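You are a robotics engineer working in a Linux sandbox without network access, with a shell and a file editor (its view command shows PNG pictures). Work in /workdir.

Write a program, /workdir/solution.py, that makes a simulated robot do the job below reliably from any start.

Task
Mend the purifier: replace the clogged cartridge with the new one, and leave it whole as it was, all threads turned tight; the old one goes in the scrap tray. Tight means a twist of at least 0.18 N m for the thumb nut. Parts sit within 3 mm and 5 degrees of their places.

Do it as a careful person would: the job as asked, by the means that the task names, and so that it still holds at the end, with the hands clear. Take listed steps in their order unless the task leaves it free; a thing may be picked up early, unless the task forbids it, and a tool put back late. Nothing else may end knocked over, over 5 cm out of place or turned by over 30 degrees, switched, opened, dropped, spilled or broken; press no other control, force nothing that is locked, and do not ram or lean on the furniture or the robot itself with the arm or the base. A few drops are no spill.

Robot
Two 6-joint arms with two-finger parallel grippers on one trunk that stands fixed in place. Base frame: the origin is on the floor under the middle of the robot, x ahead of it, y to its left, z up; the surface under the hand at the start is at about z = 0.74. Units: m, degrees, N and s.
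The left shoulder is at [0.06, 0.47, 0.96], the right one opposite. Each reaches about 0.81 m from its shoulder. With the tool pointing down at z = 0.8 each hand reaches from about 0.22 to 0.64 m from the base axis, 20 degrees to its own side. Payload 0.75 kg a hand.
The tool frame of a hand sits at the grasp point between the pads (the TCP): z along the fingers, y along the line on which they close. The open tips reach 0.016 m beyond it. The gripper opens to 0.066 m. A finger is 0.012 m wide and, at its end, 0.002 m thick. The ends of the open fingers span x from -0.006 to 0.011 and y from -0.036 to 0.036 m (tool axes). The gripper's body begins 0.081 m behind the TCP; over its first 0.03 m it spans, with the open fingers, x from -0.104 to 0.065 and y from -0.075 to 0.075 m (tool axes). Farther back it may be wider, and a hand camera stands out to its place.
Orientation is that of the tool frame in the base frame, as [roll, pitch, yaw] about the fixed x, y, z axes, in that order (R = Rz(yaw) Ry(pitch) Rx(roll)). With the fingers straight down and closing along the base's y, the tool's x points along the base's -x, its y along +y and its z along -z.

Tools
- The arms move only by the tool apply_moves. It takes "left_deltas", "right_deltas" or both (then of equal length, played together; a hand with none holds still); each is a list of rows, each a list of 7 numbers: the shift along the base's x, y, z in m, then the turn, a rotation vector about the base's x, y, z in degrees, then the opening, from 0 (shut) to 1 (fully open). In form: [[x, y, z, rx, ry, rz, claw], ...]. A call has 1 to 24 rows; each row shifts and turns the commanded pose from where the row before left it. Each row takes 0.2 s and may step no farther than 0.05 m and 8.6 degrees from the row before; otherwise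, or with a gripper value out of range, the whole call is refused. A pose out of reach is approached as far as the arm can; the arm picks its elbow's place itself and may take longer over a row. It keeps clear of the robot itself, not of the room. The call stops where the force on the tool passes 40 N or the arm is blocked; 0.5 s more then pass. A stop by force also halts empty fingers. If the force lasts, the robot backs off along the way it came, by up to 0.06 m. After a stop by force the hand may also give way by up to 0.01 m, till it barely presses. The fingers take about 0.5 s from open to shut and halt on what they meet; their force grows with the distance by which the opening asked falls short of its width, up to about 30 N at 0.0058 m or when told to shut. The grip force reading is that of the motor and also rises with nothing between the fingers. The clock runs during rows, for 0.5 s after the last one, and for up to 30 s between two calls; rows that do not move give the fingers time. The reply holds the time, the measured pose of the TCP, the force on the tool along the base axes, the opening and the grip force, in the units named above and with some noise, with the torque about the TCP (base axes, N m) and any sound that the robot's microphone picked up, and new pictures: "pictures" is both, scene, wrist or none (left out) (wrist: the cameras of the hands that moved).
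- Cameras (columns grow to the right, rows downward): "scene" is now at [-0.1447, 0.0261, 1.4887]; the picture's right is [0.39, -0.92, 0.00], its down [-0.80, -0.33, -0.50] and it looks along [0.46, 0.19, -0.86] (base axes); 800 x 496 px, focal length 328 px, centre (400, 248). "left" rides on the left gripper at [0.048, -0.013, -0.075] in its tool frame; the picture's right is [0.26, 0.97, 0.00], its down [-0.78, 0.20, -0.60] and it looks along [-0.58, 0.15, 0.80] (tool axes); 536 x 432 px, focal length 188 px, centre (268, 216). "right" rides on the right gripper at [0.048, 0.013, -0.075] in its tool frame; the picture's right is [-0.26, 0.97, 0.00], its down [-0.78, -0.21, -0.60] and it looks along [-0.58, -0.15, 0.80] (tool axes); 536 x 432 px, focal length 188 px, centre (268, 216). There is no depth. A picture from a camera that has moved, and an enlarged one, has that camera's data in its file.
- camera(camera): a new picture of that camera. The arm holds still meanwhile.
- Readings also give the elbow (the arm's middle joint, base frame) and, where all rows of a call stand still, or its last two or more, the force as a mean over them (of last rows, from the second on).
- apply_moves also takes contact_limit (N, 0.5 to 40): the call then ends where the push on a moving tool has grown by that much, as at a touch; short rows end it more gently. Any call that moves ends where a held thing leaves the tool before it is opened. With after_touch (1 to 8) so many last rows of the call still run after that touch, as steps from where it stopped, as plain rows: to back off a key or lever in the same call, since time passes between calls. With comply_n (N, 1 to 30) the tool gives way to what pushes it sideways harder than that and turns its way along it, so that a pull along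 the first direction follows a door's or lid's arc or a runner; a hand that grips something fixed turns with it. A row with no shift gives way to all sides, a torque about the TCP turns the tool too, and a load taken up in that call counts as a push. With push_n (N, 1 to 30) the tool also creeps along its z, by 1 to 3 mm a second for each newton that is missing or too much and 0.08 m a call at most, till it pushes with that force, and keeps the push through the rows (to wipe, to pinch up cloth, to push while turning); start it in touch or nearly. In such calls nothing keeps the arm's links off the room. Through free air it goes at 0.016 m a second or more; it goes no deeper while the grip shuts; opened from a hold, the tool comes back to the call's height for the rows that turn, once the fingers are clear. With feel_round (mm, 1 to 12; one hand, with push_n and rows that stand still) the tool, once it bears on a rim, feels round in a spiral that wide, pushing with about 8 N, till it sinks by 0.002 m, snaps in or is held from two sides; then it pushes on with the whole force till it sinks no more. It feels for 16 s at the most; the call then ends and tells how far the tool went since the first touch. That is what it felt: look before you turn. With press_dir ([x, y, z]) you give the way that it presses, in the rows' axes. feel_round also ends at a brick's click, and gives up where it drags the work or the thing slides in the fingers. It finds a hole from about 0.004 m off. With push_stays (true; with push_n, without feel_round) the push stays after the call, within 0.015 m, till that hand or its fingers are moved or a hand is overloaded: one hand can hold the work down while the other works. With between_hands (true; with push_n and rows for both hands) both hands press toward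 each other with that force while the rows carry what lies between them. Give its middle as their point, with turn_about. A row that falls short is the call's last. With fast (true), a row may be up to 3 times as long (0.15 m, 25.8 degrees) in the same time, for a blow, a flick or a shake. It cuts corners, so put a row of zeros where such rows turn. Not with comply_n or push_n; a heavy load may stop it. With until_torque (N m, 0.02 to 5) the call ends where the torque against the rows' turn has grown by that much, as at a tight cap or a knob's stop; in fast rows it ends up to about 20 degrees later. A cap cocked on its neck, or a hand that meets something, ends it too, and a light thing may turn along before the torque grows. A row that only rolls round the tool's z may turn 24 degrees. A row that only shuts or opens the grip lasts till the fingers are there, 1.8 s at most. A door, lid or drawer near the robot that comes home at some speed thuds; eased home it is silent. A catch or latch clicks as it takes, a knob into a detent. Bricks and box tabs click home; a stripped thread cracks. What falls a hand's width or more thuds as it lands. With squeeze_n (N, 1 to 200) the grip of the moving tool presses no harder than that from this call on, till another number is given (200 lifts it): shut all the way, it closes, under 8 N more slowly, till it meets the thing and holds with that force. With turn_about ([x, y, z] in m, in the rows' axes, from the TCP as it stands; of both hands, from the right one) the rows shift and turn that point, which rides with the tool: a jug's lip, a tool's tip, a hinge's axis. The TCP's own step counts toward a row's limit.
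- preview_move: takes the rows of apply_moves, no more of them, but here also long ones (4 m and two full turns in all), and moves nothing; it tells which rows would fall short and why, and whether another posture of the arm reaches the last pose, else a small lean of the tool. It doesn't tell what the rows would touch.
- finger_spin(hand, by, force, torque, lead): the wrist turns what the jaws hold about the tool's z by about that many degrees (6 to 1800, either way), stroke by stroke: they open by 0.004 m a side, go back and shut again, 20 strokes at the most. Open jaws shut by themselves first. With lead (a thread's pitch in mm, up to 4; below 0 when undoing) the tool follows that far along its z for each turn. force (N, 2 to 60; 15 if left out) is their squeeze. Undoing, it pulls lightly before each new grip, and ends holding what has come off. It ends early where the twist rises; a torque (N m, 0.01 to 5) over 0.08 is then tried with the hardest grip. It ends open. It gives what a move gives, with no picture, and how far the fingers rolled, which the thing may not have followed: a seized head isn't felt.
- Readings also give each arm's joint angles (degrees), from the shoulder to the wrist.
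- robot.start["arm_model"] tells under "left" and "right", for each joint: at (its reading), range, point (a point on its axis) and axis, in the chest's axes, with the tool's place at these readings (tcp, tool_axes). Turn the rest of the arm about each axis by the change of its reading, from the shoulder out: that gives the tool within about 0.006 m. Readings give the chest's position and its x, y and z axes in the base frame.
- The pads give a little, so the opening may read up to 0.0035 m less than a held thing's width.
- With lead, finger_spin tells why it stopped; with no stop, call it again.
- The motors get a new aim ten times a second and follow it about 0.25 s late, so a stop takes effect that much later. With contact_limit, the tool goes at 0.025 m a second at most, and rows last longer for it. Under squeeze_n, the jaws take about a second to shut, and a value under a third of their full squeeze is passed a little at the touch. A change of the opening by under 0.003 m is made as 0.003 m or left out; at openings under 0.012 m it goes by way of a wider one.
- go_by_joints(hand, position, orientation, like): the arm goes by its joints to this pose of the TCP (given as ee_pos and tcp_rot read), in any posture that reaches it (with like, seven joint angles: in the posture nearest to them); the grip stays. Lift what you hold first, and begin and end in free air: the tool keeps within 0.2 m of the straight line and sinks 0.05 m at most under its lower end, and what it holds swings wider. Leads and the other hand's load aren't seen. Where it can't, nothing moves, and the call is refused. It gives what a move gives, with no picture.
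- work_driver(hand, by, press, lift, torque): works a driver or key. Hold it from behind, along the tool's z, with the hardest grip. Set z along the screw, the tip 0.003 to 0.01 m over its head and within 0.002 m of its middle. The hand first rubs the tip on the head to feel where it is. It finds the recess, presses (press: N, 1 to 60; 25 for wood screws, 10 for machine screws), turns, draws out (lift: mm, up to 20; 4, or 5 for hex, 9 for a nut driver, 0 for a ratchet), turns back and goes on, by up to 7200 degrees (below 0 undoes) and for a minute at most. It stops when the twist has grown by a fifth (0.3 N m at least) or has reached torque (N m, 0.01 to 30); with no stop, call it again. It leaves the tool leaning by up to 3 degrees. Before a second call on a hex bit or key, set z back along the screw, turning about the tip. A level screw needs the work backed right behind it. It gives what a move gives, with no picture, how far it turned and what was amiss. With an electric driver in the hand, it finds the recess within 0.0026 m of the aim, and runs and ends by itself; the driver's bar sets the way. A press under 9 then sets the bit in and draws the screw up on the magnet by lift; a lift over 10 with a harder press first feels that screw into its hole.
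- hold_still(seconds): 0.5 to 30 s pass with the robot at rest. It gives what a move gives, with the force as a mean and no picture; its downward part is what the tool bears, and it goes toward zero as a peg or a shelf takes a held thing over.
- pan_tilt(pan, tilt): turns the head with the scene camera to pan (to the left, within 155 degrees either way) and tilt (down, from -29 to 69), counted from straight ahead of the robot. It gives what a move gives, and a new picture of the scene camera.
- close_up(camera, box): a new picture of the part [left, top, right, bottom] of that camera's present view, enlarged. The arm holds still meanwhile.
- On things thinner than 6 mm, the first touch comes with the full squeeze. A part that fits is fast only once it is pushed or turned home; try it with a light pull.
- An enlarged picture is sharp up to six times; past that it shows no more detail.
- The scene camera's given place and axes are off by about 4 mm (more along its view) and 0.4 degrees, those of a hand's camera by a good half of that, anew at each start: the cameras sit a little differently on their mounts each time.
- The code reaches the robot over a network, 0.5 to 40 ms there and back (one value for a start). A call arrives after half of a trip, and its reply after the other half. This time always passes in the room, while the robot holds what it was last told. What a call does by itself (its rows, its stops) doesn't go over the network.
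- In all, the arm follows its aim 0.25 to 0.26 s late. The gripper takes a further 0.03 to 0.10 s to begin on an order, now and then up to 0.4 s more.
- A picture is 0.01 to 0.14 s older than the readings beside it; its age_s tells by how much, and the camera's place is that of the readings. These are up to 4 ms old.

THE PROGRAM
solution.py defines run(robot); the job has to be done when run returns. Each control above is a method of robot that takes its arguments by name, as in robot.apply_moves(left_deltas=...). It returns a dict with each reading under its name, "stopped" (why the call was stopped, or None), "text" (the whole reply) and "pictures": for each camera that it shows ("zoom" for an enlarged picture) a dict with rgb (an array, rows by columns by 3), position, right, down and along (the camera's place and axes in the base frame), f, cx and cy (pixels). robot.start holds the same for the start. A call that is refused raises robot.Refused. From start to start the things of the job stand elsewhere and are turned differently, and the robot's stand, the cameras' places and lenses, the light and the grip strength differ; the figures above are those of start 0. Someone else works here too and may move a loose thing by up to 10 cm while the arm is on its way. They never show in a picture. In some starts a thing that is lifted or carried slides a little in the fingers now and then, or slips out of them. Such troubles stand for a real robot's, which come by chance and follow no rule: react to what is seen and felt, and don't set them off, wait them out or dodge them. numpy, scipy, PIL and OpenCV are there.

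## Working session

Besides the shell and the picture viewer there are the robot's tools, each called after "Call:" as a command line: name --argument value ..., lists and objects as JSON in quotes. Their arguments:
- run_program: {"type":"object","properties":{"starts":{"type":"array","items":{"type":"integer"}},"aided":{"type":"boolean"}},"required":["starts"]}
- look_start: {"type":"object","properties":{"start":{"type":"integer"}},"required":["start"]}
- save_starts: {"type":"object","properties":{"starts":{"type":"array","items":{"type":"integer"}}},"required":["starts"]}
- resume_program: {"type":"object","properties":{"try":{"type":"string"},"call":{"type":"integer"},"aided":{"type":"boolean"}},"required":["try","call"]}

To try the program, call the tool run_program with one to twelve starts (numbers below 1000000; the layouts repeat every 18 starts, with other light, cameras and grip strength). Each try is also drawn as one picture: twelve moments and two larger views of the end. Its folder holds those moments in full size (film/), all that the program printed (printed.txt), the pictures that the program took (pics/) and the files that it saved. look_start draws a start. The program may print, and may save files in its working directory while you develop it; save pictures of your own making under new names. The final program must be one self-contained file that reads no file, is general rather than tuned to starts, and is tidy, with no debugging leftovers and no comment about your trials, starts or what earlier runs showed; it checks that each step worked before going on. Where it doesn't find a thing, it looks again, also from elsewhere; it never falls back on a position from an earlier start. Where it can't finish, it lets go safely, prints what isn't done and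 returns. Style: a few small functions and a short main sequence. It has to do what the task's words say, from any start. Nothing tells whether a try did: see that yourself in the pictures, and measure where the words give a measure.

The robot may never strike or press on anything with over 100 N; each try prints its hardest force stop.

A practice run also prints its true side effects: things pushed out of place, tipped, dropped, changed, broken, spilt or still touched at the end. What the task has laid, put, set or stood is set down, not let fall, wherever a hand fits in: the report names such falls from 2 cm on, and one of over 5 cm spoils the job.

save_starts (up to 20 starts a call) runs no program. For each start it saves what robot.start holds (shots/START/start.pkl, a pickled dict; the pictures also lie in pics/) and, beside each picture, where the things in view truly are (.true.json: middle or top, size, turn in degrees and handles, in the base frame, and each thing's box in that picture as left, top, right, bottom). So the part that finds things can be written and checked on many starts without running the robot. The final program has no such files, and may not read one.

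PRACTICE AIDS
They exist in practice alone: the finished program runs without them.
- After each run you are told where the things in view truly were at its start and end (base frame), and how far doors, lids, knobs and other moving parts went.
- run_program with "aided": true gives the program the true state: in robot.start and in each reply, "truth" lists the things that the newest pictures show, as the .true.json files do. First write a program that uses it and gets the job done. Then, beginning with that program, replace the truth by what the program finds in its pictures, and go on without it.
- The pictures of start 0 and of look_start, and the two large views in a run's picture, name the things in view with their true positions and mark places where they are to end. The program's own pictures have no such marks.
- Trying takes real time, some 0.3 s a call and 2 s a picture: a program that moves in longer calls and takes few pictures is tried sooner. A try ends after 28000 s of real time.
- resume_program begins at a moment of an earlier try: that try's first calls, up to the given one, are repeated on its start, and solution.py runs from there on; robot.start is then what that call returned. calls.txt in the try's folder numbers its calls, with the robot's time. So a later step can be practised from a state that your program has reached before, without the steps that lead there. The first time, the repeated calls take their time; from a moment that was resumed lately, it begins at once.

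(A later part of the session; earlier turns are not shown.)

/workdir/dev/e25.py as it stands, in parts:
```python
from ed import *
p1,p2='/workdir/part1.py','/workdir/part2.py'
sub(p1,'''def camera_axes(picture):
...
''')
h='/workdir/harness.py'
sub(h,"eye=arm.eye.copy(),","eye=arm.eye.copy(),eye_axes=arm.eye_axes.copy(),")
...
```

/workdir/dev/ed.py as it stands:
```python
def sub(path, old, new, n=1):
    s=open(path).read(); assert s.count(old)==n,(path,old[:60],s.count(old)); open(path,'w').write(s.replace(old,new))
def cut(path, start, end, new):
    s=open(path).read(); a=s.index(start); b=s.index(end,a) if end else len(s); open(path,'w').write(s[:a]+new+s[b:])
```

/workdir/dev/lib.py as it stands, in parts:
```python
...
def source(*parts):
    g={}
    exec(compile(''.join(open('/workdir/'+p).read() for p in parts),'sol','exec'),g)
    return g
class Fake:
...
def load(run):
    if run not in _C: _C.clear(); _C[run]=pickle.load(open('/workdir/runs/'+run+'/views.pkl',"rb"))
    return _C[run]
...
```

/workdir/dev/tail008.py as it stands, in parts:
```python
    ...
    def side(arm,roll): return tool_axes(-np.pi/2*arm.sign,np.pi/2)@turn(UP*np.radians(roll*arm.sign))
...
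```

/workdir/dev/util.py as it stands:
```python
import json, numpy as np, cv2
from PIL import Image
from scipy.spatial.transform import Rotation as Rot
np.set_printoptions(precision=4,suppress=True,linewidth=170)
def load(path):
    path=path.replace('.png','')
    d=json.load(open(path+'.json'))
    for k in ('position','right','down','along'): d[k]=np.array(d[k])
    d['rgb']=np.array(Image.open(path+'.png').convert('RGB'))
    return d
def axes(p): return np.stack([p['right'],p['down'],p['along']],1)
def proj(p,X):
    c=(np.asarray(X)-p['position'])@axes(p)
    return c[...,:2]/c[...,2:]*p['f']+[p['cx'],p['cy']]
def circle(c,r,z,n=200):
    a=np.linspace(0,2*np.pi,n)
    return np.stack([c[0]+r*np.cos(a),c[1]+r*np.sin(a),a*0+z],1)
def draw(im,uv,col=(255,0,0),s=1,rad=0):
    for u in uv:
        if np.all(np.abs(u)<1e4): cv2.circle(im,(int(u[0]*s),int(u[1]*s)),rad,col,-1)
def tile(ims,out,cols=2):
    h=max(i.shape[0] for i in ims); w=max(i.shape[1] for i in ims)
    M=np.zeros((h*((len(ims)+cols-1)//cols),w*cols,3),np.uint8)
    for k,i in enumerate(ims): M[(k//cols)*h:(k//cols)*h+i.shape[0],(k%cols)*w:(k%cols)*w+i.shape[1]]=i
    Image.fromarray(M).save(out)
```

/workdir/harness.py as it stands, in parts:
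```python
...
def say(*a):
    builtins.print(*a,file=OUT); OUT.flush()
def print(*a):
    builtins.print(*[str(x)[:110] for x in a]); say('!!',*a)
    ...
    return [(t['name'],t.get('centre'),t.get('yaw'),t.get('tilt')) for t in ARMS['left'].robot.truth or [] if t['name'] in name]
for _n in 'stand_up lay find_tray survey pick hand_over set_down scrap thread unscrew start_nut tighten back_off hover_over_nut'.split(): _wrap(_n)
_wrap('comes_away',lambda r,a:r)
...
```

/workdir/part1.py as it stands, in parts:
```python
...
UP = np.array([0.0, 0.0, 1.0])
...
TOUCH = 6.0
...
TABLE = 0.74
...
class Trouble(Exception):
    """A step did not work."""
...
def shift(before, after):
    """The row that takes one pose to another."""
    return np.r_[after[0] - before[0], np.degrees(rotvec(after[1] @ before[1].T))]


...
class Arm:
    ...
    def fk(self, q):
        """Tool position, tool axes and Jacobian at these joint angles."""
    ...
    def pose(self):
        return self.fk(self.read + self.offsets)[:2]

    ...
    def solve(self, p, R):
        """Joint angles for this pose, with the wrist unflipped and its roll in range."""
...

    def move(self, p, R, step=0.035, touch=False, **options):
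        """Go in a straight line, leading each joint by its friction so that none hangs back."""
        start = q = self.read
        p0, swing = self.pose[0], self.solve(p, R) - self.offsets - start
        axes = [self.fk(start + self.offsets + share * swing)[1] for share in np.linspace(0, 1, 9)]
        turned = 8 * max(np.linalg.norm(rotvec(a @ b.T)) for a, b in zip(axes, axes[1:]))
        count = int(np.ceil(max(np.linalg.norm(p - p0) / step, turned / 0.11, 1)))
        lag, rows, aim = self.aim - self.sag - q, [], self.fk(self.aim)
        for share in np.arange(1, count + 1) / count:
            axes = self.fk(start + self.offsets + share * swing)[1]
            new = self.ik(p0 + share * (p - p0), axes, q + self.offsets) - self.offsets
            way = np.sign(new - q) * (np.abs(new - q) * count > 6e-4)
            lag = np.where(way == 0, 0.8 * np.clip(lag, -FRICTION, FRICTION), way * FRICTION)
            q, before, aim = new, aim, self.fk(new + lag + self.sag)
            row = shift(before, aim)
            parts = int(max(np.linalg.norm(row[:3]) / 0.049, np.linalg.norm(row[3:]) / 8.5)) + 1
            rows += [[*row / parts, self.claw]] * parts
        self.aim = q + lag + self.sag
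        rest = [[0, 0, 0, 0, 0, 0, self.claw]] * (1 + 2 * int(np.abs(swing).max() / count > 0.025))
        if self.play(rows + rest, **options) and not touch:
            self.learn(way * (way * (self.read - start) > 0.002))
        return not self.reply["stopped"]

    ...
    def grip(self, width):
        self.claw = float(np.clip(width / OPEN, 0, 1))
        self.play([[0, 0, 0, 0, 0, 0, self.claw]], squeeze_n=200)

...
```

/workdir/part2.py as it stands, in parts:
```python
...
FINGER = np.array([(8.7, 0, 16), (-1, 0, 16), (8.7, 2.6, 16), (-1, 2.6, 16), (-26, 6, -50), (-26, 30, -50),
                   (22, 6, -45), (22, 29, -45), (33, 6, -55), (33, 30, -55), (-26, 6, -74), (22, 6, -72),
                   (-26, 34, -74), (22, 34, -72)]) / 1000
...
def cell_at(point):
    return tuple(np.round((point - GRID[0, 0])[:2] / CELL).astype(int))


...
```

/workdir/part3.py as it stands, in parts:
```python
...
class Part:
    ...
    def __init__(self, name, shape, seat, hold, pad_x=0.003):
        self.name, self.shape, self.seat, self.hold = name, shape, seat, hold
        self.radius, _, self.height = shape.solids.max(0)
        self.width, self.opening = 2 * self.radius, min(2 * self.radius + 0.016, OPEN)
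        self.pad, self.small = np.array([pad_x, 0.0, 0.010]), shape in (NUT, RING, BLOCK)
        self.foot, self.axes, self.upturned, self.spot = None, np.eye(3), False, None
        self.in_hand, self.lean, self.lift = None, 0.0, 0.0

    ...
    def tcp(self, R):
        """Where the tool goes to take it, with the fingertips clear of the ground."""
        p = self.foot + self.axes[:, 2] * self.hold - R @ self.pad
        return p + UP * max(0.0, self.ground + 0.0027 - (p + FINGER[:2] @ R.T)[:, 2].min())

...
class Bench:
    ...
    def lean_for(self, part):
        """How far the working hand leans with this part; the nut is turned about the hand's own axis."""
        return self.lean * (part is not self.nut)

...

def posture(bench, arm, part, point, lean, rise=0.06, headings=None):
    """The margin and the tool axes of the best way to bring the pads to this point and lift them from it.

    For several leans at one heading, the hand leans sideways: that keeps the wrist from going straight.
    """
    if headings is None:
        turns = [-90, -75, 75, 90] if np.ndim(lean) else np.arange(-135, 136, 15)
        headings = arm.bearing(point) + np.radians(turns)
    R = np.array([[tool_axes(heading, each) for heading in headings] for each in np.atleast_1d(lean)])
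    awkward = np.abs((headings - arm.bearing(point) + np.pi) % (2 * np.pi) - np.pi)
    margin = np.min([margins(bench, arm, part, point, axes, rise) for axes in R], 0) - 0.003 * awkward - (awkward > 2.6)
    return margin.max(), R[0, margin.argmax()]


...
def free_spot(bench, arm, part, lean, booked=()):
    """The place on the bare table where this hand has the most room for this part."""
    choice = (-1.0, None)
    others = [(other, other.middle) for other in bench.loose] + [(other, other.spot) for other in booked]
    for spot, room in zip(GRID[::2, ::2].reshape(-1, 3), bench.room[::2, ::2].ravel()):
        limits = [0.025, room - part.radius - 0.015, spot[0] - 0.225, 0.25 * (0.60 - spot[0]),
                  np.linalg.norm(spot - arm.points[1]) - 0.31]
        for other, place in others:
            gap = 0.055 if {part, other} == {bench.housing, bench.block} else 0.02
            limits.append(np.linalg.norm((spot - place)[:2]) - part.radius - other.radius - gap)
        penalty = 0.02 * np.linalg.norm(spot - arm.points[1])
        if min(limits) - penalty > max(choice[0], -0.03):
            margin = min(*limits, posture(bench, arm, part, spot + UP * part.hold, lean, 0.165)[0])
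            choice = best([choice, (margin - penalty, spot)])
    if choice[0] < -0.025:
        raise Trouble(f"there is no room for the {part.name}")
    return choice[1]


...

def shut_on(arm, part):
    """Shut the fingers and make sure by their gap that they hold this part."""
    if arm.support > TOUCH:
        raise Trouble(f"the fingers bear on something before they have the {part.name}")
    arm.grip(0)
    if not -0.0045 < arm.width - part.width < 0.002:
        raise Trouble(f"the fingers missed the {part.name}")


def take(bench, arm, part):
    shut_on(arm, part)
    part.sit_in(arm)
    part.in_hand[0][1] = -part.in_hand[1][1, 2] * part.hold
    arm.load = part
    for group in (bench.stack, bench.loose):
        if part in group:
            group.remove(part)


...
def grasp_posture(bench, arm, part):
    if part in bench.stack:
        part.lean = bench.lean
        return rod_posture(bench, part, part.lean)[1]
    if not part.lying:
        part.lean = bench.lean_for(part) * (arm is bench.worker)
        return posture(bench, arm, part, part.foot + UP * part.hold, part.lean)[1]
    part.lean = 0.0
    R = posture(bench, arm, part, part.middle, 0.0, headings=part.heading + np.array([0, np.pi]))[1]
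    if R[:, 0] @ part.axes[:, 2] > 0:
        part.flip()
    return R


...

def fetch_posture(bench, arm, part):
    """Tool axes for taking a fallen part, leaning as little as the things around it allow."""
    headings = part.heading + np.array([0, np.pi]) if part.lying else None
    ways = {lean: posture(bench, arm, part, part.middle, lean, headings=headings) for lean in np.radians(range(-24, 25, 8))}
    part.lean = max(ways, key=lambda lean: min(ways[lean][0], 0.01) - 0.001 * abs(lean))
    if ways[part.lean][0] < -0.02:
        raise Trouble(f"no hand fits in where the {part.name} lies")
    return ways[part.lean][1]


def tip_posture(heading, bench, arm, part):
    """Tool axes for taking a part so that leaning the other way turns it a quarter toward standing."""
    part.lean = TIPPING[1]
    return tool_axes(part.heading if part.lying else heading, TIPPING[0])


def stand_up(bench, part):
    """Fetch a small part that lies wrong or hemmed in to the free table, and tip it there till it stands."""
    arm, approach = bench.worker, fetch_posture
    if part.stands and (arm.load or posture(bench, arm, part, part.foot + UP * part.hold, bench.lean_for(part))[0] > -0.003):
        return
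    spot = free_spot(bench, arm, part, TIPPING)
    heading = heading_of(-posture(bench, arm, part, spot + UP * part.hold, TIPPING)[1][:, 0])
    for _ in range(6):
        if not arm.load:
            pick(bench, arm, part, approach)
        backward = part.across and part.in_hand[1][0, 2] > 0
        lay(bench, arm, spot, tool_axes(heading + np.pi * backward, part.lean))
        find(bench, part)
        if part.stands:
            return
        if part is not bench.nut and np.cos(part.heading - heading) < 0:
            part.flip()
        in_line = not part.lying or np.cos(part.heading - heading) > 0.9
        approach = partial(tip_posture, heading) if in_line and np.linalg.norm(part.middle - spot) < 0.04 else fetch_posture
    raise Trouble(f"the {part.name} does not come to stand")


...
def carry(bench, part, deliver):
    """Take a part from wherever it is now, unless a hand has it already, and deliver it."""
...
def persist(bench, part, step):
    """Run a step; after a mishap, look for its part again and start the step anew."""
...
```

```bash
cd /workdir/dev && cat > oor3.py <<'E'
from lib import *
import re
from scipy.spatial.transform import Rotation as Ro
for run in sys.argv[1:]:
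    t=load(run)[2]; out=[]
    for n,(name,kw,r) in enumerate(t):
        m=re.search(r'(\w+) hand out of reach.*',r.get('text',''))
        if m:
            s=m.group(1); out.append((n,s[0],np.round(r[s+'_ee_pos'],3).tolist(),re.findall(r'\(row \d+: ([^;]*);.*?short by (\S+) m and (\S+)',m.group(0))[:1]))
    print(run,len(out),*out[:5],sep='\n    ' if out else ' ')
E
python oor3.py $(cd ../runs; ls -d 025*); python - <<'E'
import pickle,glob,re,numpy as np
from scipy.spatial.transform import Rotation as Ro
d=pickle.load(open(glob.glob('/workdir/runs/023*/prev.pkl')[0],'rb'))
import collections
print(collections.Counter(re.sub(r'[\d.]+','N',x[4])[:150] for x in d).most_common(8))
C=np.array([[x,y,z] for x in(-.104,-.05,0,.065) for y in(-.075,0,.075) for z in (-.081,-.111)])
rows=[]
for x,y,h,lean,t in d:
    m=re.search(r"row 2: the arm would meet the robot's body; short by (\S+) m",t) or re.search(r"robot's body.*?short by (\S+) m",t)
    if m:
        R=Ro.from_euler('yz',[-lean,h]).as_matrix()@np.diag([-1.,1,-1]); p=np.array([x,y,0.755+float(m.group(1))]); X=C@R.T+p
        r=np.hypot(X[:,0],X[:,1]); k=r.argmin(); j=X[:,0].argmin()
        rows.append((round(np.degrees(lean)),round(np.degrees(h)),p.round(3).tolist(),'minr',round(r[k],3),X[k].round(3).tolist(),C[k].tolist(),'minx',X[j].round(3).tolist()))
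for r in sorted(rows,key=lambda r:r[2][1]): print(*r)
E
```

```text
025_start148 0
025_start150 0
025_start152
    22
    (613, 'l', [0.24, 0.14, 0.794], [("the arm would meet the robot's body", '0.006', '0.0')])
    (616, 'l', [0.241, 0.14, 0.792], [("the arm would meet the robot's body", '0.003', '0.0')])
    (617, 'l', [0.241, 0.14, 0.792], [("the arm would meet the robot's body", '0.011', '1.0')])
    (618, 'l', [0.241, 0.14, 0.792], [("the arm would meet the robot's body", '0.012', '1.0')])
    (637, 'l', [0.241, 0.14, 0.792], [("the arm would meet the robot's body", '0.003', '0.0')])
025_start162 0
025_start163 0
025_start164 0
025_start165 0
025_start167 0
025_start171 0
025_start175 0
025_start177 0
025_start178 0
[('every row is in reach', 232), ("left hand would fall short: row N (row N: the arm would meet the robot's body; short by N m and N degrees; no clear posture reaches the last pose from", 70), ('left hand would fall short: row N, N (row N: the arm would meet the other arm; short by N m and N degrees; another posture of the arm reaches the last', 26), ('left hand would fall short: row N, N (row N: the arm would meet the other arm; short by N m and N degrees; no clear posture reaches the last pose from', 6), ('left hand would fall short: row N, N (row N: joint N at its end (N is at the shoulder); short by N m and N degrees; another posture of the arm reaches', 6), ("left hand would fall short: row N (row N: the arm would meet the robot's body; short by N m and N degrees; another posture of the arm reaches the last", 4), ('left hand would fall short: row N (row N: the arm would meet the other arm; short by N m and N degrees; another posture of the arm reaches the last po', 2), ('left hand would fall short: row N, N (row N: joint N at its end (N is at the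 shoulder); short by N m and N degrees; no clear posture reaches the last ', 2)]
43 24 [0.28, -0.017, 0.758] minr 0.137 [0.137, 0.001, 0.795] [0.065, 0.075, -0.111] minx [0.137, 0.001, 0.795]
43 3 [0.22, -0.013, 0.822] minr 0.099 [0.097, -0.02, 0.859] [0.065, 0.0, -0.111] minx [0.093, 0.055, 0.859]
-32 -157 [0.259, -0.005, 0.803] minr 0.095 [0.095, 0.007, 0.842] [-0.104, -0.075, -0.111] minx [0.095, 0.007, 0.842]
0 61 [0.228, -0.002, 0.811] minr 0.133 [0.131, -0.023, 0.892] [0.065, 0.075, -0.081] minx [0.131, -0.023, 0.892]
-32 -162 [0.209, 0.002, 0.822] minr 0.054 [0.046, 0.028, 0.861] [-0.104, -0.075, -0.111] minx [0.046, 0.028, 0.861]
16 -90 [0.238, 0.002, 0.764] minr 0.164 [0.163, -0.016, 0.884] [-0.05, -0.075, -0.111] minx [0.162, 0.095, 0.853]
43 5 [0.232, 0.007, 0.822] minr 0.11 [0.11, -0.005, 0.859] [0.065, 0.0, -0.111] minx [0.103, 0.07, 0.859]
0 17 [0.227, 0.015, 0.763] minr 0.158 [0.143, 0.068, 0.844] [0.065, 0.075, -0.081] minx [0.143, 0.068, 0.844]
0 -56 [0.23, 0.019, 0.804] minr 0.135 [0.132, 0.03, 0.885] [0.065, -0.075, -0.081] minx [0.132, 0.03, 0.885]
16 -122 [0.223, 0.026, 0.811] minr 0.118 [0.118, 0.001, 0.918] [-0.104, -0.075, -0.081] minx [0.118, 0.001, 0.918]
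43 6 [0.228, 0.027, 0.822] minr 0.106 [0.105, 0.015, 0.859] [0.065, 0.0, -0.111] minx [0.098, 0.089, 0.859]
-32 -139 [0.28, 0.029, 0.802] minr 0.121 [0.12, -0.012, 0.841] [-0.104, -0.075, -0.111] minx [0.12, -0.012, 0.841]
16 57 [0.221, 0.029, 0.829] minr 0.108 [0.107, -0.008, 0.918] [0.065, 0.075, -0.111] minx [0.107, -0.008, 0.918]
16 -109 [0.211, 0.035, 0.843] minr 0.115 [0.115, -0.013, 0.95] [-0.104, -0.075, -0.081] minx [0.115, -0.013, 0.95]
43 27 [0.276, 0.039, 0.778] minr 0.141 [0.132, 0.051, 0.815] [0.065, 0.075, -0.111] minx [0.132, 0.051, 0.815]
-32 -149 [0.312, 0.044, 0.794] minr 0.151 [0.148, 0.033, 0.833] [-0.104, -0.075, -0.111] minx [0.148, 0.033, 0.833]
0 29 [0.202, 0.048, 0.841] minr 0.137 [0.11, 0.082, 0.922] [0.065, 0.075, -0.081] minx [0.11, 0.082, 0.922]
-32 -135 [0.297, 0.051, 0.793] minr 0.14 [0.14, 0.001, 0.832] [-0.104, -0.075, -0.111] minx [0.14, 0.001, 0.832]
-32 -152 [0.284, 0.056, 0.803] minr 0.13 [0.119, 0.052, 0.842] [-0.104, -0.075, -0.111] minx [0.119, 0.052, 0.842]
0 -109 [0.216, 0.064, 0.833] minr 0.112 [0.111, -0.011, 0.914] [-0.104, -0.075, -0.081] minx [0.111, -0.011, 0.914]
43 20 [0.206, 0.078, 0.836] minr 0.097 [0.09, 0.035, 0.873] [0.065, 0.0, -0.111] minx [0.064, 0.105, 0.873]
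43 16 [0.294, 0.081, 0.759] minr 0.182 [0.176, 0.047, 0.796] [0.065, 0.0, -0.111] minx [0.155, 0.119, 0.796]
-32 -142 [0.221, 0.084, 0.824] minr 0.08 [0.059, 0.053, 0.863] [-0.104, -0.075, -0.111] minx [0.059, 0.053, 0.863]
43 17 [0.293, 0.095, 0.759] minr 0.185 [0.175, 0.059, 0.796] [0.065, 0.0, -0.111] minx [0.154, 0.131, 0.796]
43 13 [0.255, 0.101, 0.822] minr 0.152 [0.152, 0.0, 0.859] [0.065, -0.075, -0.111] minx [0.118, 0.146, 0.859]
0 31 [0.203, 0.103, 0.847] minr 0.163 [0.147, 0.069, 0.928] [0.065, 0.0, -0.081] minx [0.108, 0.133, 0.928]
16 -3 [0.226, 0.106, 0.783] minr 0.134 [0.129, 0.036, 0.872] [0.065, -0.075, -0.111] minx [0.129, 0.036, 0.872]
0 15 [0.213, 0.106, 0.794] minr 0.17 [0.169, 0.017, 0.875] [0.065, -0.075, -0.081] minx [0.131, 0.162, 0.875]
0 -47 [0.21, 0.108, 0.843] minr 0.153 [0.111, 0.105, 0.924] [0.065, -0.075, -0.081] minx [0.111, 0.105, 0.924]
0 -26 [0.221, 0.115, 0.794] minr 0.151 [0.13, 0.076, 0.875] [0.065, -0.075, -0.081] minx [0.13, 0.076, 0.875]
43 18 [0.29, 0.12, 0.759] minr 0.191 [0.173, 0.081, 0.796] [0.065, 0.0, -0.111] minx [0.149, 0.153, 0.796]
16 55 [0.234, 0.121, 0.811] minr 0.147 [0.119, 0.087, 0.9] [0.065, 0.075, -0.111] minx [0.119, 0.087, 0.9]
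0 -15 [0.223, 0.133, 0.764] minr 0.16 [0.14, 0.078, 0.845] [0.065, -0.075, -0.081] minx [0.14, 0.078, 0.845]
16 -38 [0.228, 0.134, 0.811] minr 0.17 [0.108, 0.131, 0.9] [0.065, -0.075, -0.111] minx [0.108, 0.131, 0.9]
-32 -132 [0.266, 0.149, 0.805] minr 0.144 [0.111, 0.091, 0.844] [-0.104, -0.075, -0.111] minx [0.111, 0.091, 0.844]
-32 -132 [0.266, 0.155, 0.805] minr 0.147 [0.112, 0.096, 0.844] [-0.104, -0.075, -0.111] minx [0.112, 0.096, 0.844]
-32 -153 [0.221, 0.157, 0.818] minr 0.127 [0.125, 0.023, 0.857] [-0.104, 0.075, -0.111] minx [0.056, 0.156, 0.857]
-32 -139 [0.209, 0.159, 0.835] minr 0.116 [0.098, 0.063, 0.874] [-0.104, 0.0, -0.111] minx [0.049, 0.12, 0.874]
43 15 [0.232, 0.168, 0.822] minr 0.146 [0.131, 0.065, 0.859] [0.065, -0.075, -0.111] minx [0.093, 0.21, 0.859]
-32 -155 [0.201, 0.17, 0.832] minr 0.108 [0.1, 0.039, 0.871] [-0.104, 0.075, -0.111] minx [0.036, 0.175, 0.871]
0 35 [0.221, 0.17, 0.807] minr 0.214 [0.168, 0.133, 0.888] [0.065, 0.0, -0.081] minx [0.124, 0.194, 0.888]
43 -139 [0.203, 0.175, 0.849] minr 0.247 [0.187, 0.161, 0.979] [-0.104, 0.0, -0.081] minx [0.138, 0.218, 0.979]
0 -82 [0.208, 0.178, 0.848] minr 0.162 [0.148, 0.065, 0.929] [-0.104, -0.075, -0.081] minx [0.125, 0.232, 0.929]
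43 19 [0.258, 0.181, 0.821] minr 0.181 [0.167, 0.069, 0.858] [0.065, -0.075, -0.111] minx [0.117, 0.21, 0.858]
-32 -132 [0.241, 0.188, 0.813] minr 0.156 [0.087, 0.13, 0.852] [-0.104, -0.075, -0.111] minx [0.087, 0.13, 0.852]
0 51 [0.22, 0.191, 0.824] minr 0.224 [0.121, 0.189, 0.905] [0.065, 0.075, -0.081] minx [0.121, 0.189, 0.905]
43 31 [0.23, 0.193, 0.825] minr 0.176 [0.164, 0.065, 0.862] [0.065, -0.075, -0.111] minx [0.085, 0.192, 0.862]
0 -91 [0.226, 0.199, 0.807] minr 0.177 [0.148, 0.097, 0.888] [-0.104, -0.075, -0.081] minx [0.148, 0.097, 0.888]
16 -141 [0.212, 0.201, 0.815] minr 0.215 [0.152, 0.152, 0.922] [-0.104, 0.0, -0.081] minx [0.105, 0.211, 0.922]
-32 -126 [0.281, 0.201, 0.792] minr 0.183 [0.134, 0.125, 0.831] [-0.104, -0.075, -0.111] minx [0.134, 0.125, 0.831]
0 -93 [0.217, 0.202, 0.83] minr 0.17 [0.137, 0.102, 0.911] [-0.104, -0.075, -0.081] minx [0.137, 0.102, 0.911]
0 -116 [0.212, 0.213, 0.845] minr 0.182 [0.099, 0.152, 0.926] [-0.104, -0.075, -0.081] minx [0.099, 0.152, 0.926]
-32 -133 [0.21, 0.228, 0.836] minr 0.163 [0.11, 0.12, 0.875] [-0.104, 0.0, -0.111] minx [0.055, 0.172, 0.875]
43 -135 [0.2, 0.231, 0.851] minr 0.285 [0.185, 0.216, 0.981] [-0.104, 0.0, -0.081] minx [0.132, 0.269, 0.981]
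0 35 [0.224, 0.237, 0.799] minr 0.254 [0.213, 0.139, 0.88] [0.065, -0.075, -0.081] minx [0.128, 0.262, 0.88]
-32 -135 [0.289, 0.238, 0.802] minr 0.228 [0.184, 0.135, 0.841] [-0.104, 0.0, -0.111] minx [0.131, 0.188, 0.841]
-32 -140 [0.256, 0.239, 0.803] minr 0.204 [0.144, 0.144, 0.842] [-0.104, 0.0, -0.111] minx [0.095, 0.201, 0.842]
-32 -145 [0.216, 0.243, 0.824] minr 0.169 [0.138, 0.098, 0.863] [-0.104, 0.075, -0.111] minx [0.053, 0.221, 0.863]
0 -120 [0.241, 0.246, 0.784] minr 0.23 [0.124, 0.194, 0.865] [-0.104, -0.075, -0.081] minx [0.124, 0.194, 0.865]
0 -46 [0.227, 0.254, 0.805] minr 0.266 [0.173, 0.201, 0.886] [0.0, -0.075, -0.081] minx [0.128, 0.248, 0.886]
-32 -127 [0.223, 0.261, 0.827] minr 0.197 [0.134, 0.143, 0.866] [-0.104, 0.0, -0.111] minx [0.075, 0.189, 0.866]
16 0 [0.209, 0.264, 0.801] minr 0.221 [0.116, 0.188, 0.89] [0.065, -0.075, -0.111] minx [0.115, 0.338, 0.89]
43 31 [0.266, 0.268, 0.79] minr 0.243 [0.198, 0.141, 0.827] [0.065, -0.075, -0.111] minx [0.121, 0.27, 0.827]
-32 -144 [0.202, 0.273, 0.838] minr 0.179 [0.127, 0.126, 0.877] [-0.104, 0.075, -0.111] minx [0.039, 0.248, 0.877]
-32 -132 [0.273, 0.276, 0.804] minr 0.241 [0.174, 0.167, 0.843] [-0.104, 0.0, -0.111] minx [0.119, 0.218, 0.843]
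43 29 [0.246, 0.277, 0.822] minr 0.231 [0.174, 0.151, 0.859] [0.065, -0.075, -0.111] minx [0.102, 0.283, 0.859]
43 26 [0.224, 0.28, 0.827] minr 0.216 [0.145, 0.159, 0.864] [0.065, -0.075, -0.111] minx [0.08, 0.294, 0.864]
-32 -128 [0.203, 0.282, 0.845] minr 0.2 [0.112, 0.166, 0.884] [-0.104, 0.0, -0.111] minx [0.053, 0.212, 0.884]
16 74 [0.259, 0.285, 0.759] minr 0.27 [0.162, 0.216, 0.848] [0.065, 0.075, -0.111] minx [0.162, 0.216, 0.848]
-32 -132 [0.252, 0.295, 0.805] minr 0.241 [0.153, 0.186, 0.844] [-0.104, 0.0, -0.111] minx [0.097, 0.237, 0.844]
16 75 [0.247, 0.301, 0.767] minr 0.275 [0.151, 0.229, 0.856] [0.065, 0.075, -0.111] minx [0.151, 0.229, 0.856]
0 -129 [0.229, 0.306, 0.804] minr 0.278 [0.165, 0.224, 0.885] [-0.104, 0.0, -0.081] minx [0.106, 0.271, 0.885]
0 -119 [0.242, 0.329, 0.782] minr 0.302 [0.126, 0.275, 0.863] [-0.104, -0.075, -0.081] minx [0.126, 0.275, 0.863]
43 49 [0.273, 0.366, 0.788] minr 0.334 [0.192, 0.273, 0.825] [0.065, 0.0, -0.111] minx [0.136, 0.322, 0.825]
```

```bash
cd /workdir/dev && cat > oor4.py <<'E'
from lib import *
import glob,re
g=source('part1.py','part2.py','part3.py')
d=pickle.load(open(glob.glob('/workdir/runs/023*/prev.pkl')[0],'rb'))
for opening in (0.046,0.066):
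  H=g['hand_points'](opening); B=[];G=[]
  for x,y,h,lean,t in d:
    R=g['tool_axes'](h,lean)
    m=re.search(r"row 2 \(row 2: the arm would meet the robot's body; short by (\S+) m",t)
    if m: B.append((H@R.T+[x,y,0.755+float(m.group(1))],H@R.T+[x,y,0.755],lean))
    elif t.startswith('every'): G.append(H@R.T+[x,y,0.755])
  Bs=np.array([b[0] for b in B]); Bf=np.array([b[1] for b in B]); G=np.array(G); res=[]
  for X0 in np.arange(0.17,0.24,0.005):
    for Z0 in np.arange(0.79,0.88,0.005):
      f=lambda X:np.maximum(X[...,0]-X0,X[...,2]-Z0).min(1)
      res.append(((f(Bf)>0).sum(),(f(G)<0).sum(),round(X0,3),round(Z0,3),np.percentile(f(Bs),[10,50,90]).round(3)))
  print(opening,len(B),len(G))
  for r in sorted(res,key=lambda r:3*r[0]+r[1])[:6]: print(*r)
  cur=lambda X:np.minimum(np.maximum(np.hypot(X[...,0]+2,X[...,1])-2.19,X[...,2]-0.81),np.maximum(np.hypot(X[...,0],X[...,1])-0.215,X[...,2]-0.87)).min(1)
  print('current',(cur(Bf)>0).sum(),(cur(G)<0).sum())
E
python oor4.py
```

```text
0.046 74 232
1 29 0.195 0.79 [0.001 0.02  0.035]
1 32 0.185 0.81 [-0.007  0.008  0.018]
5 20 0.19 0.79 [0.004 0.021 0.035]
7 16 0.185 0.79 [0.008 0.023 0.035]
2 32 0.185 0.805 [-0.002  0.01   0.022]
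1 35 0.19 0.8 [0.    0.014 0.027]
current 5 51
0.066 74 232
3 19 0.175 0.81 [-0.007  0.009  0.019]
1 25 0.19 0.79 [0.    0.02  0.035]
4 17 0.185 0.79 [0.004 0.021 0.035]
4 19 0.175 0.805 [-0.002  0.011  0.024]
1 30 0.18 0.81 [-0.007  0.006  0.019]
7 13 0.18 0.79 [0.007 0.023 0.036]
current 3 51
```

```bash
cd /workdir/dev && cat > e26.py <<'E'
from ed import *
p1,p3='/workdir/part1.py','/workdir/part3.py'
sub(p1,'''    def move(self, p, R, step=0.035''','''    def meets_body(self, p, R):
        """Whether the robot's own body is in the way of coming down to this pose."""
        low, axes = self.fk(self.solve(p, R) - self.offsets + self.sag)[:2]
        rows = [[*shift(self.fk(self.aim), (low + UP * 0.17, axes)), self.claw], [0, 0, -0.174, 0, 0, 0, self.claw]]
        return "robot's body" in self.robot.preview_move(**{self.side + "_deltas": np.array(rows).tolist()})["text"]

    def move(self, p, R, step=0.035''')
sub(p3,"self.in_hand, self.lean, self.lift = None, 0.0, 0.0","self.in_hand, self.lean, self.lift, self.sink = None, 0.0, 0.0, 0.0")
sub(p3,"        return p + UP * max(0.0, self.ground + 0.0027 - (p + FINGER[:2] @ R.T)[:, 2].min())",
       "        return p + UP * (max(0.0, self.ground + 0.0027 - (p + FINGER[:2] @ R.T)[:, 2].min()) - self.sink)")
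cut(p3,'def shut_on','def take(','''def shut_on(arm, part):
    """Shut the free fingers and make sure by their gap that they hold this part; else aim higher or lower next."""
    if arm.support < TOUCH:
        arm.grip(0)
    if not -0.0045 < arm.width - part.width < 0.002:
        part.sink += 0.001 * np.sign(part.width - arm.width)
        raise Trouble(f"the fingers missed the {part.name}")


''')
sub(p3,"def posture(bench, arm, part, point, lean, rise=0.06, headings=None):","def posture(bench, arm, part, point, lean, rise=0.06, headings=None, ask=False):")
sub(p3,'''    For several leans at one heading, the hand leans sideways: that keeps the wrist from going straight.
''','''    For several leans at one heading, the hand leans sideways: that keeps the wrist from going straight.
    With ask, a way that passes close to the robot's stand has to be cleared by a preview.
''')
sub(p3,'''    return margin.max(), R[0, margin.argmax()]
''','''    for room, axes in sorted(zip(margin, R[0]), key=lambda way: -way[0])[:8]:
        if not (ask and point[0] < 0.27 and arm.meets_body(point - axes @ part.pad, axes)):
            return room, axes
    return -1.0, R[0, margin.argmax()]
''')
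sub(p3,"        return posture(bench, arm, part, part.foot + UP * part.hold, part.lean)[1]\n","        return posture(bench, arm, part, part.foot + UP * part.hold, part.lean, ask=True)[1]\n")
sub(p3,"headings=part.heading + np.array([0, np.pi]))[1]","headings=part.heading + np.array([0, np.pi]), ask=True)[1]")
cut(p3,'def fetch_posture','def tip_posture','''def fetch_ways(bench, arm, part):
    """The margin, tool axes and lean for taking a stray part, leaning as little as the things around it allow."""
    headings = part.heading + np.array([0, np.pi]) if part.lying else None
    ways = [(*posture(bench, arm, part, part.middle, lean, headings=headings, ask=True), lean)
            for lean in np.radians(range(-24, 25, 8))]
    return max(ways, key=lambda way: min(way[0], 0.01) - 0.001 * abs(way[2]))


def fetch_posture(bench, arm, part):
    margin, R, part.lean = fetch_ways(bench, arm, part)
    if margin < -0.02:
        raise Trouble(f"no hand fits in where the {part.name} lies")
    return R


def make_way(bench, part):
    """Set aside each tall thing that stands so close to a part that the hand does not fit in."""
    for other in (bench.housing, bench.new):
        near = other in bench.loose and np.linalg.norm((other.middle - part.middle)[:2]) < 0.13
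        if near and fetch_ways(bench, bench.worker, part)[0] < 0.002:
            other.spot = free_spot(bench, bench.worker, other, bench.lean)
            persist(bench, other, partial(carry, bench, other, park))


''')
sub(p3,'''    if part.stands and (arm.load or posture(bench, arm, part, part.foot + UP * part.hold, bench.lean_for(part))[0] > -0.003):
        return
''','''    if not arm.load:
        make_way(bench, part)
    point = part.foot + UP * part.hold
    if part.stands and (arm.load or posture(bench, arm, part, point, bench.lean_for(part), ask=True)[0] > -0.003):
        return
''')
sub(p3,'''        for other, place in others:
            gap = 0.055 if {part, other} == {bench.housing, bench.block} else 0.02
            limits.append(np.linalg.norm((spot - place)[:2]) - part.radius - other.radius - gap)
        penalty = 0.02 * np.linalg.norm(spot - arm.points[1])
''','''        penalty = 0.02 * np.linalg.norm(spot - arm.points[1]) + 0.04 * max(0.0, 0.32 - spot[0])
        for other, place in others:
            gap = np.linalg.norm((spot - place)[:2]) - part.radius - other.radius
            limits.append(gap - (0.055 if {part, other} == {bench.housing, bench.block} else 0.02))
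            penalty += 0.05 * max(0.0, 0.14 - gap) * (bench.housing in (part, other))
''')
sub(p3,'''    if choice[0] < -0.025:
        raise Trouble(f"there is no room''','''    if choice[0] < -0.035:
        raise Trouble(f"there is no room''')
sub(p3,"max(choice[0], -0.03):","max(choice[0], -0.035):")
sub('/workdir/harness.py',"'stand_up lay ","'make_way stand_up lay ")
E
python e26.py; cat spots.py; cat tipspots.py | head -40
```

```text
# replay the survey of finished runs from their tapes and show the postures and spots that the present code books
from lib import *
g=source('part1.py','part2.py','part3.py')
class Tape:
    class Refused(Exception): pass
    def __init__(s,tape): s.t=tape; s.start=tape[0][2]; s.n=0
    def __getattr__(s,name):
        def f(**kw):
            s.n+=1; assert s.t[s.n][0]==name,(s.n,name,s.t[s.n][0]); return s.t[s.n][2]
        return f
for run in sys.argv[1:]:
    try:
        b=g['Bench'](Tape(load(run)[2])); g['survey'](b)
        lying=b.new.lying; reach=g['posture'](b,b.worker,b.new,b.new.foot+g['UP']*b.new.hold,b.lean)[0]
        if lying or reach<=0:
            b.loose=[]; s=g['free_spot'](b,b.worker,b.new,0.0); b.new.foot,b.new.axes=s,np.eye(3); b.loose=[b.new]
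        g['book_spots'](b)
        out=[]
        for p in (b.block,b.housing,b.nut):
            out.append((p.name[:6],p.spot[:2].round(2).tolist(),round(1000*g['posture'](b,b.worker,p,p.spot+g['UP']*p.hold,b.lean*(p is not b.nut),0.165)[0])))
        print(run,b.worker.side,'lean',np.degrees(b.lean).round(),'rod',[round(1000*g['rod_posture'](b,p,b.lean)[0]) for p in (b.housing,b.old,b.ring)],'new',b.new.foot[:2].round(2),lying,out,flush=True)
    except Exception as e: print(run,'ERR',repr(e),flush=True)
from lib import *
import time
g=source('part1.py','part2.py','part3.py'); UP=g['UP']
class Tape:
    class Refused(Exception): pass
    def __init__(s,tape): s.t=tape; s.start=tape[0][2]; s.n=0
    def __getattr__(s,name):
        def f(**kw):
            s.n+=1; assert s.t[s.n][0]==name,(s.n,name,s.t[s.n][0]); return s.t[s.n][2]
        return f
import os
for run in sys.argv[1:]:
    try:
        cache=f'/tmp/bench_{run}.pkl'
        if os.path.exists(cache):
            d=pickle.load(open(cache,'rb')); b=g['Bench'](Fake(d['start']))
            b.body.foot,b.spout,b.room,b.lean,b.tray,b.new.foot,b.new.axes=d['v']; b.worker=b.arms[d['w']]; b.loose=[b.new]
        else:
            b=g['Bench'](Tape(load(run)[2])); g['survey'](b)
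            d=dict(start=b.robot.start,v=(b.body.foot,b.spout,b.room,b.lean,b.tray,b.new.foot,b.new.axes),w=b.arms.index(b.worker)); pickle.dump(d,open(cache,'wb'))
        arm=b.worker
        lying=b.new.lying; reach=g['posture'](b,arm,b.new,b.new.foot+UP*b.new.hold,b.lean)[0]
        if lying or reach<=0:
            b.loose=[]; s=g['free_spot'](b,arm,b.new,0.0); b.new.foot,b.new.axes=s,np.eye(3); b.loose=[b.new]
        g['book_spots'](b)
        print(run,int(run[9:])%18,arm.side,'body',b.body.foot[:2].round(2),'lean',np.degrees(b.lean).round(),[(p.name[:5],p.spot[:2].round(2).tolist(),round(1000*g['posture'](b,arm,p,p.spot+UP*p.hold,b.lean_for(p),0.165)[0])) for p in (b.block,b.housing,b.nut)])
        for part,out in ((b.nut,[]),(b.ring,[b.nut,b.housing,b.block])):
            b.loose=[b.new]+out
            for p in out: p.foot=p.spot; b.stack.remove(p)
            t=time.time(); s=g['free_spot'](b,arm,part,g['TIPPING']); m,R=g['posture'](b,arm,part,s+UP*part.hold,g['TIPPING']); h=g['heading_of'](-R[:,0])
            qs=[np.degrees(arm.solve(s+UP*z,g['tool_axes'](h,l))).round().astype(int).tolist() for l in g['TIPPING'] for z in (0.02,)]
            print('   ',part.name[:5],s[:2].round(2),'m',round(m*1000),'room',round(b.room[g['cell_at'](s)]*1000),'h',round(np.degrees(h)),'off',round(np.degrees(h-arm.bearing(s))),qs,f'{time.time()-t:.1f}s',flush=True)
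    except Exception as e: print(run,'ERR',repr(e),flush=True)
```

```bash
cd /workdir/dev && ls /tmp/bench_* | wc -l && cat > spots2.py <<'E'
from lib import *
import glob,time
G=[source('part1.py','part2.py','dev/part3_v9.py'),source('part1.py','part2.py','part3.py')]
for cache in sorted(glob.glob('/tmp/bench_*.pkl'),key=lambda c:int(c.split('start')[1][:-4])%18):
    d=pickle.load(open(cache,'rb')); n=int(cache.split('start')[1][:-4])
    for g in G:
        UP=g['UP']; t=time.time(); b=g['Bench'](Fake(d['start']))
        b.body.foot,b.spout,b.room,b.lean,b.tray,b.new.foot,b.new.axes=d['v']; b.worker=arm=b.arms[d['w']]; b.loose=[b.new]
        try:
            lying=b.new.lying; reach=g['posture'](b,arm,b.new,b.new.foot+UP*b.new.hold,b.lean)[0]
            if lying or reach<=0:
                b.loose=[]; s=g['free_spot'](b,arm,b.new,0.0); b.new.foot,b.new.axes=s,np.eye(3); b.loose=[b.new]
            g['book_spots'](b)
            print(n%18,arm.side[0],'new',(b.new.foot[:2]*100).round(),[(p.name[:3],(p.spot[:2]*100).round().astype(int).tolist(),round(1000*g['posture'](b,arm,p,p.spot+UP*p.hold,b.lean_for(p),0.165)[0]),round(1000*(b.room[g['cell_at'](p.spot)]-p.radius))) for p in (b.block,b.housing,b.nut)],'sep',[round(100*np.linalg.norm(p.spot-b.housing.spot)) for p in (b.block,b.nut)],f'{time.time()-t:.0f}s',flush=True)
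        except Exception as e: print(n,'ERR',repr(e))
E
python spots2.py | sed "s/, /,/g; s/'//g"
```

```text
15
0 l new [44. 33.] [(car,[27,33],25,70),(hou,[26,20],25,46),(thu,[31,42],25,46)] sep [13,23] 3s
0 l new [44. 33.] [(car,[32,42],25,40),(hou,[32,19],25,99),(thu,[43,43],25,42)] sep [23,26] 3s
1 l new [26. 27.] [(car,[29,19],24,45),(hou,[51,26],25,41),(thu,[50,17],25,42)] sep [23,9] 4s
1 l new [31. 27.] [(car,[50,27],25,41),(hou,[26,16],25,58),(thu,[50,19],25,42)] sep [26,24] 4s
2 r new [ 30. -39.] [(car,[31,-51],25,55),(hou,[41,-42],25,47),(thu,[29,-28],25,46)] sep [13,18] 1s
2 r new [ 32. -47.] [(car,[31,-36],25,40),(hou,[32,-15],25,42),(thu,[38,-55],25,42)] sep [21,40] 2s
3 l new [32. 22.] [(car,[25,27],23,40),(hou,[47,27],25,41),(thu,[48,18],25,42)] sep [22,9] 2s
3 l new [32. 22.] [(car,[46,27],25,43),(hou,[26,15],22,41),(thu,[48,19],25,42)] sep [23,22] 3s
4 l new [25. 30.] [(car,[32,17],25,44),(hou,[32,4],25,88),(thu,[31,25],25,42)] sep [13,21] 4s
4 l new [31. 32.] [(car,[32,16],25,51),(hou,[32,-3],25,82),(thu,[31,24],23,42)] sep [19,27] 4s
5 l new [46. 32.] [(car,[29,36],25,50),(hou,[26,23],25,46),(thu,[50,23],25,40)] sep [13,24] 3s
5 l new [46. 32.] [(car,[32,37],25,40),(hou,[26,23],25,46),(thu,[50,23],25,40)] sep [15,24] 4s
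6 r new [ 25. -30.] [(car,[32,-25],25,71),(hou,[29,-12],25,70),(thu,[30,-55],25,42)] sep [13,43] 2s
6 r new [ 32. -28.] [(car,[30,-54],25,44),(hou,[31,-10],25,42),(thu,[38,-55],25,42)] sep [44,46] 2s
7 l new [45. 26.] [(car,[29,32],25,40),(hou,[30,19],25,46),(thu,[37,32],25,46)] sep [13,15] 4s
7 l new [45. 26.] [(car,[32,32],25,40),(hou,[30,19],25,46),(thu,[40,32],24,46)] sep [13,16] 4s
8 l new [26. 31.] [(car,[27,22],25,50),(hou,[30,9],25,51),(thu,[49,32],25,40)] sep [13,30] 3s
8 l new [29. 32.] [(car,[29,20],25,40),(hou,[50,30],25,41),(thu,[34,0],24,64)] sep [23,34] 4s
9 r new [ 30. -39.] [(car,[31,-51],25,60),(hou,[30,-29],25,41),(thu,[38,-55],25,42)] sep [22,27] 1s
9 r new [ 32. -47.] [(car,[32,-36],25,60),(hou,[31,-11],25,46),(thu,[38,-55],25,42)] sep [25,45] 1s
10 l new [38. 31.] [(car,[26,31],25,45),(hou,[26,18],25,46),(thu,[47,38],25,42)] sep [13,29] 3s
10 l new [38. 31.] [(car,[26,31],25,45),(hou,[32,13],25,81),(thu,[47,38],25,42)] sep [19,29] 2s
11 l new [40. 28.] [(car,[26,31],25,55),(hou,[26,18],25,41),(thu,[50,33],25,46)] sep [13,28] 2s
11 l new [40. 28.] [(car,[28,32],25,43),(hou,[27,15],25,51),(thu,[50,33],25,46)] sep [17,29] 2s
12 l new [39. 26.] [(car,[29,36],25,50),(hou,[25,23],25,46),(thu,[49,38],25,45)] sep [14,28] 3s
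12 l new [39. 26.] [(car,[31,37],25,40),(hou,[27,14],25,61),(thu,[31,29],25,42)] sep [23,16] 2s
13 l new [40. 23.] [(car,[26,31],25,45),(hou,[26,18],25,46),(thu,[34,32],25,42)] sep [13,16] 2s
13 l new [40. 23.] [(car,[32,31],25,45),(hou,[42,10],25,43),(thu,[29,23],25,80)] sep [23,18] 2s
14 l new [50. 28.] [(car,[29,32],25,45),(hou,[36,21],24,46),(thu,[37,33],25,42)] sep [13,12] 3s
14 l new [50. 28.] [(car,[32,32],25,45),(hou,[31,19],22,38),(thu,[41,33],25,40)] sep [13,17] 5s
```

```bash
cd /workdir && python - <<'E'
import pickle,glob,json
for n in range(18):
    f=glob.glob(f'shots/{n}/**/*scene.true.json',recursive=True)
    d=json.load(open(f[0])); d=d if isinstance(d,list) else d.get('things',d)
    print(n,[t.get('centre') for t in d if t['name']=='purifier base'],end='; ')
E
cat > dev/exp_hem.py <<'E'

_steps=steps
def steps(bench):
    todo=_steps(bench); c=[t['centre'] for t in bench.robot.start['truth'] if t['name']=='purifier base']
    if not c or not any(np.hypot(c[0][0]-x,c[0][1]-y)<0.003 for x,y in FLAGGED): return todo
    def hem():
        b=bench; best_=None
        for a in np.radians(np.arange(0,360,15)):
            s=np.r_[b.block.foot[:2]+0.066*np.array([np.cos(a),np.sin(a)]),TABLE]
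            loose=b.loose; b.loose=[p for p in loose if p is not b.housing]
            m=min(b.room[cell_at(s)]-0.035,s[0]-0.24,posture(b,b.worker,b.housing,s+UP*b.housing.hold,b.lean)[0],0.005,np.linalg.norm(s-b.nut.foot)-0.05)+0.002*np.cos(a); b.loose=loose
            if best_ is None or m>best_[0]: best_=(m,s)
        say('HEM',best_); b.housing.spot=best_[1]; carry(b,b.housing,park)
    once=[1]
    def block():
        if once: once.pop(); raise Trouble('TEST')
        carry(bench,bench.block,thread)
    k=[i for i,s in enumerate(todo) if s[0]=='put the carbon block on'][0]
    todo[k:k+1]=[('hem',bench.housing,hem),(todo[k][0],bench.block,block)]
    return todo
E
```

```text
0 [[0.506, 0.182, 0.811]]; 1 [[0.352, 0.033, 0.811]]; 2 [[0.378, -0.032, 0.811]]; 3 [[0.336, 0.028, 0.811]]; 4 [[0.479, 0.078, 0.811]]; 5 [[0.358, 0.121, 0.811]]; 6 [[0.413, -0.058, 0.811]]; 7 [[0.398, 0.077, 0.811]]; 8 [[0.424, 0.094, 0.811]]; 9 [[0.426, -0.132, 0.811]]; 10 [[0.474, 0.122, 0.811]]; 11 [[0.354, 0.022, 0.811]]; 12 [[0.363, 0.015, 0.811]]; 13 [[0.316, 0.005, 0.811]]; 14 [[0.354, 0.072, 0.811]]; 15 [[0.383, 0.022, 0.811]]; 16 [[0.355, 0.131, 0.811]]; 17 [[0.361, 0.06, 0.811]]; 
```

```bash
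cd /workdir && (cat part1.py part2.py part3.py harness.py; echo "FLAGGED=[(0.398,0.077),(0.474,0.122),(0.413,-0.058),(0.354,0.072)]"; cat dev/exp_hem.py) > solution.py && python -c "import solution"
```

```text
(no output)
```

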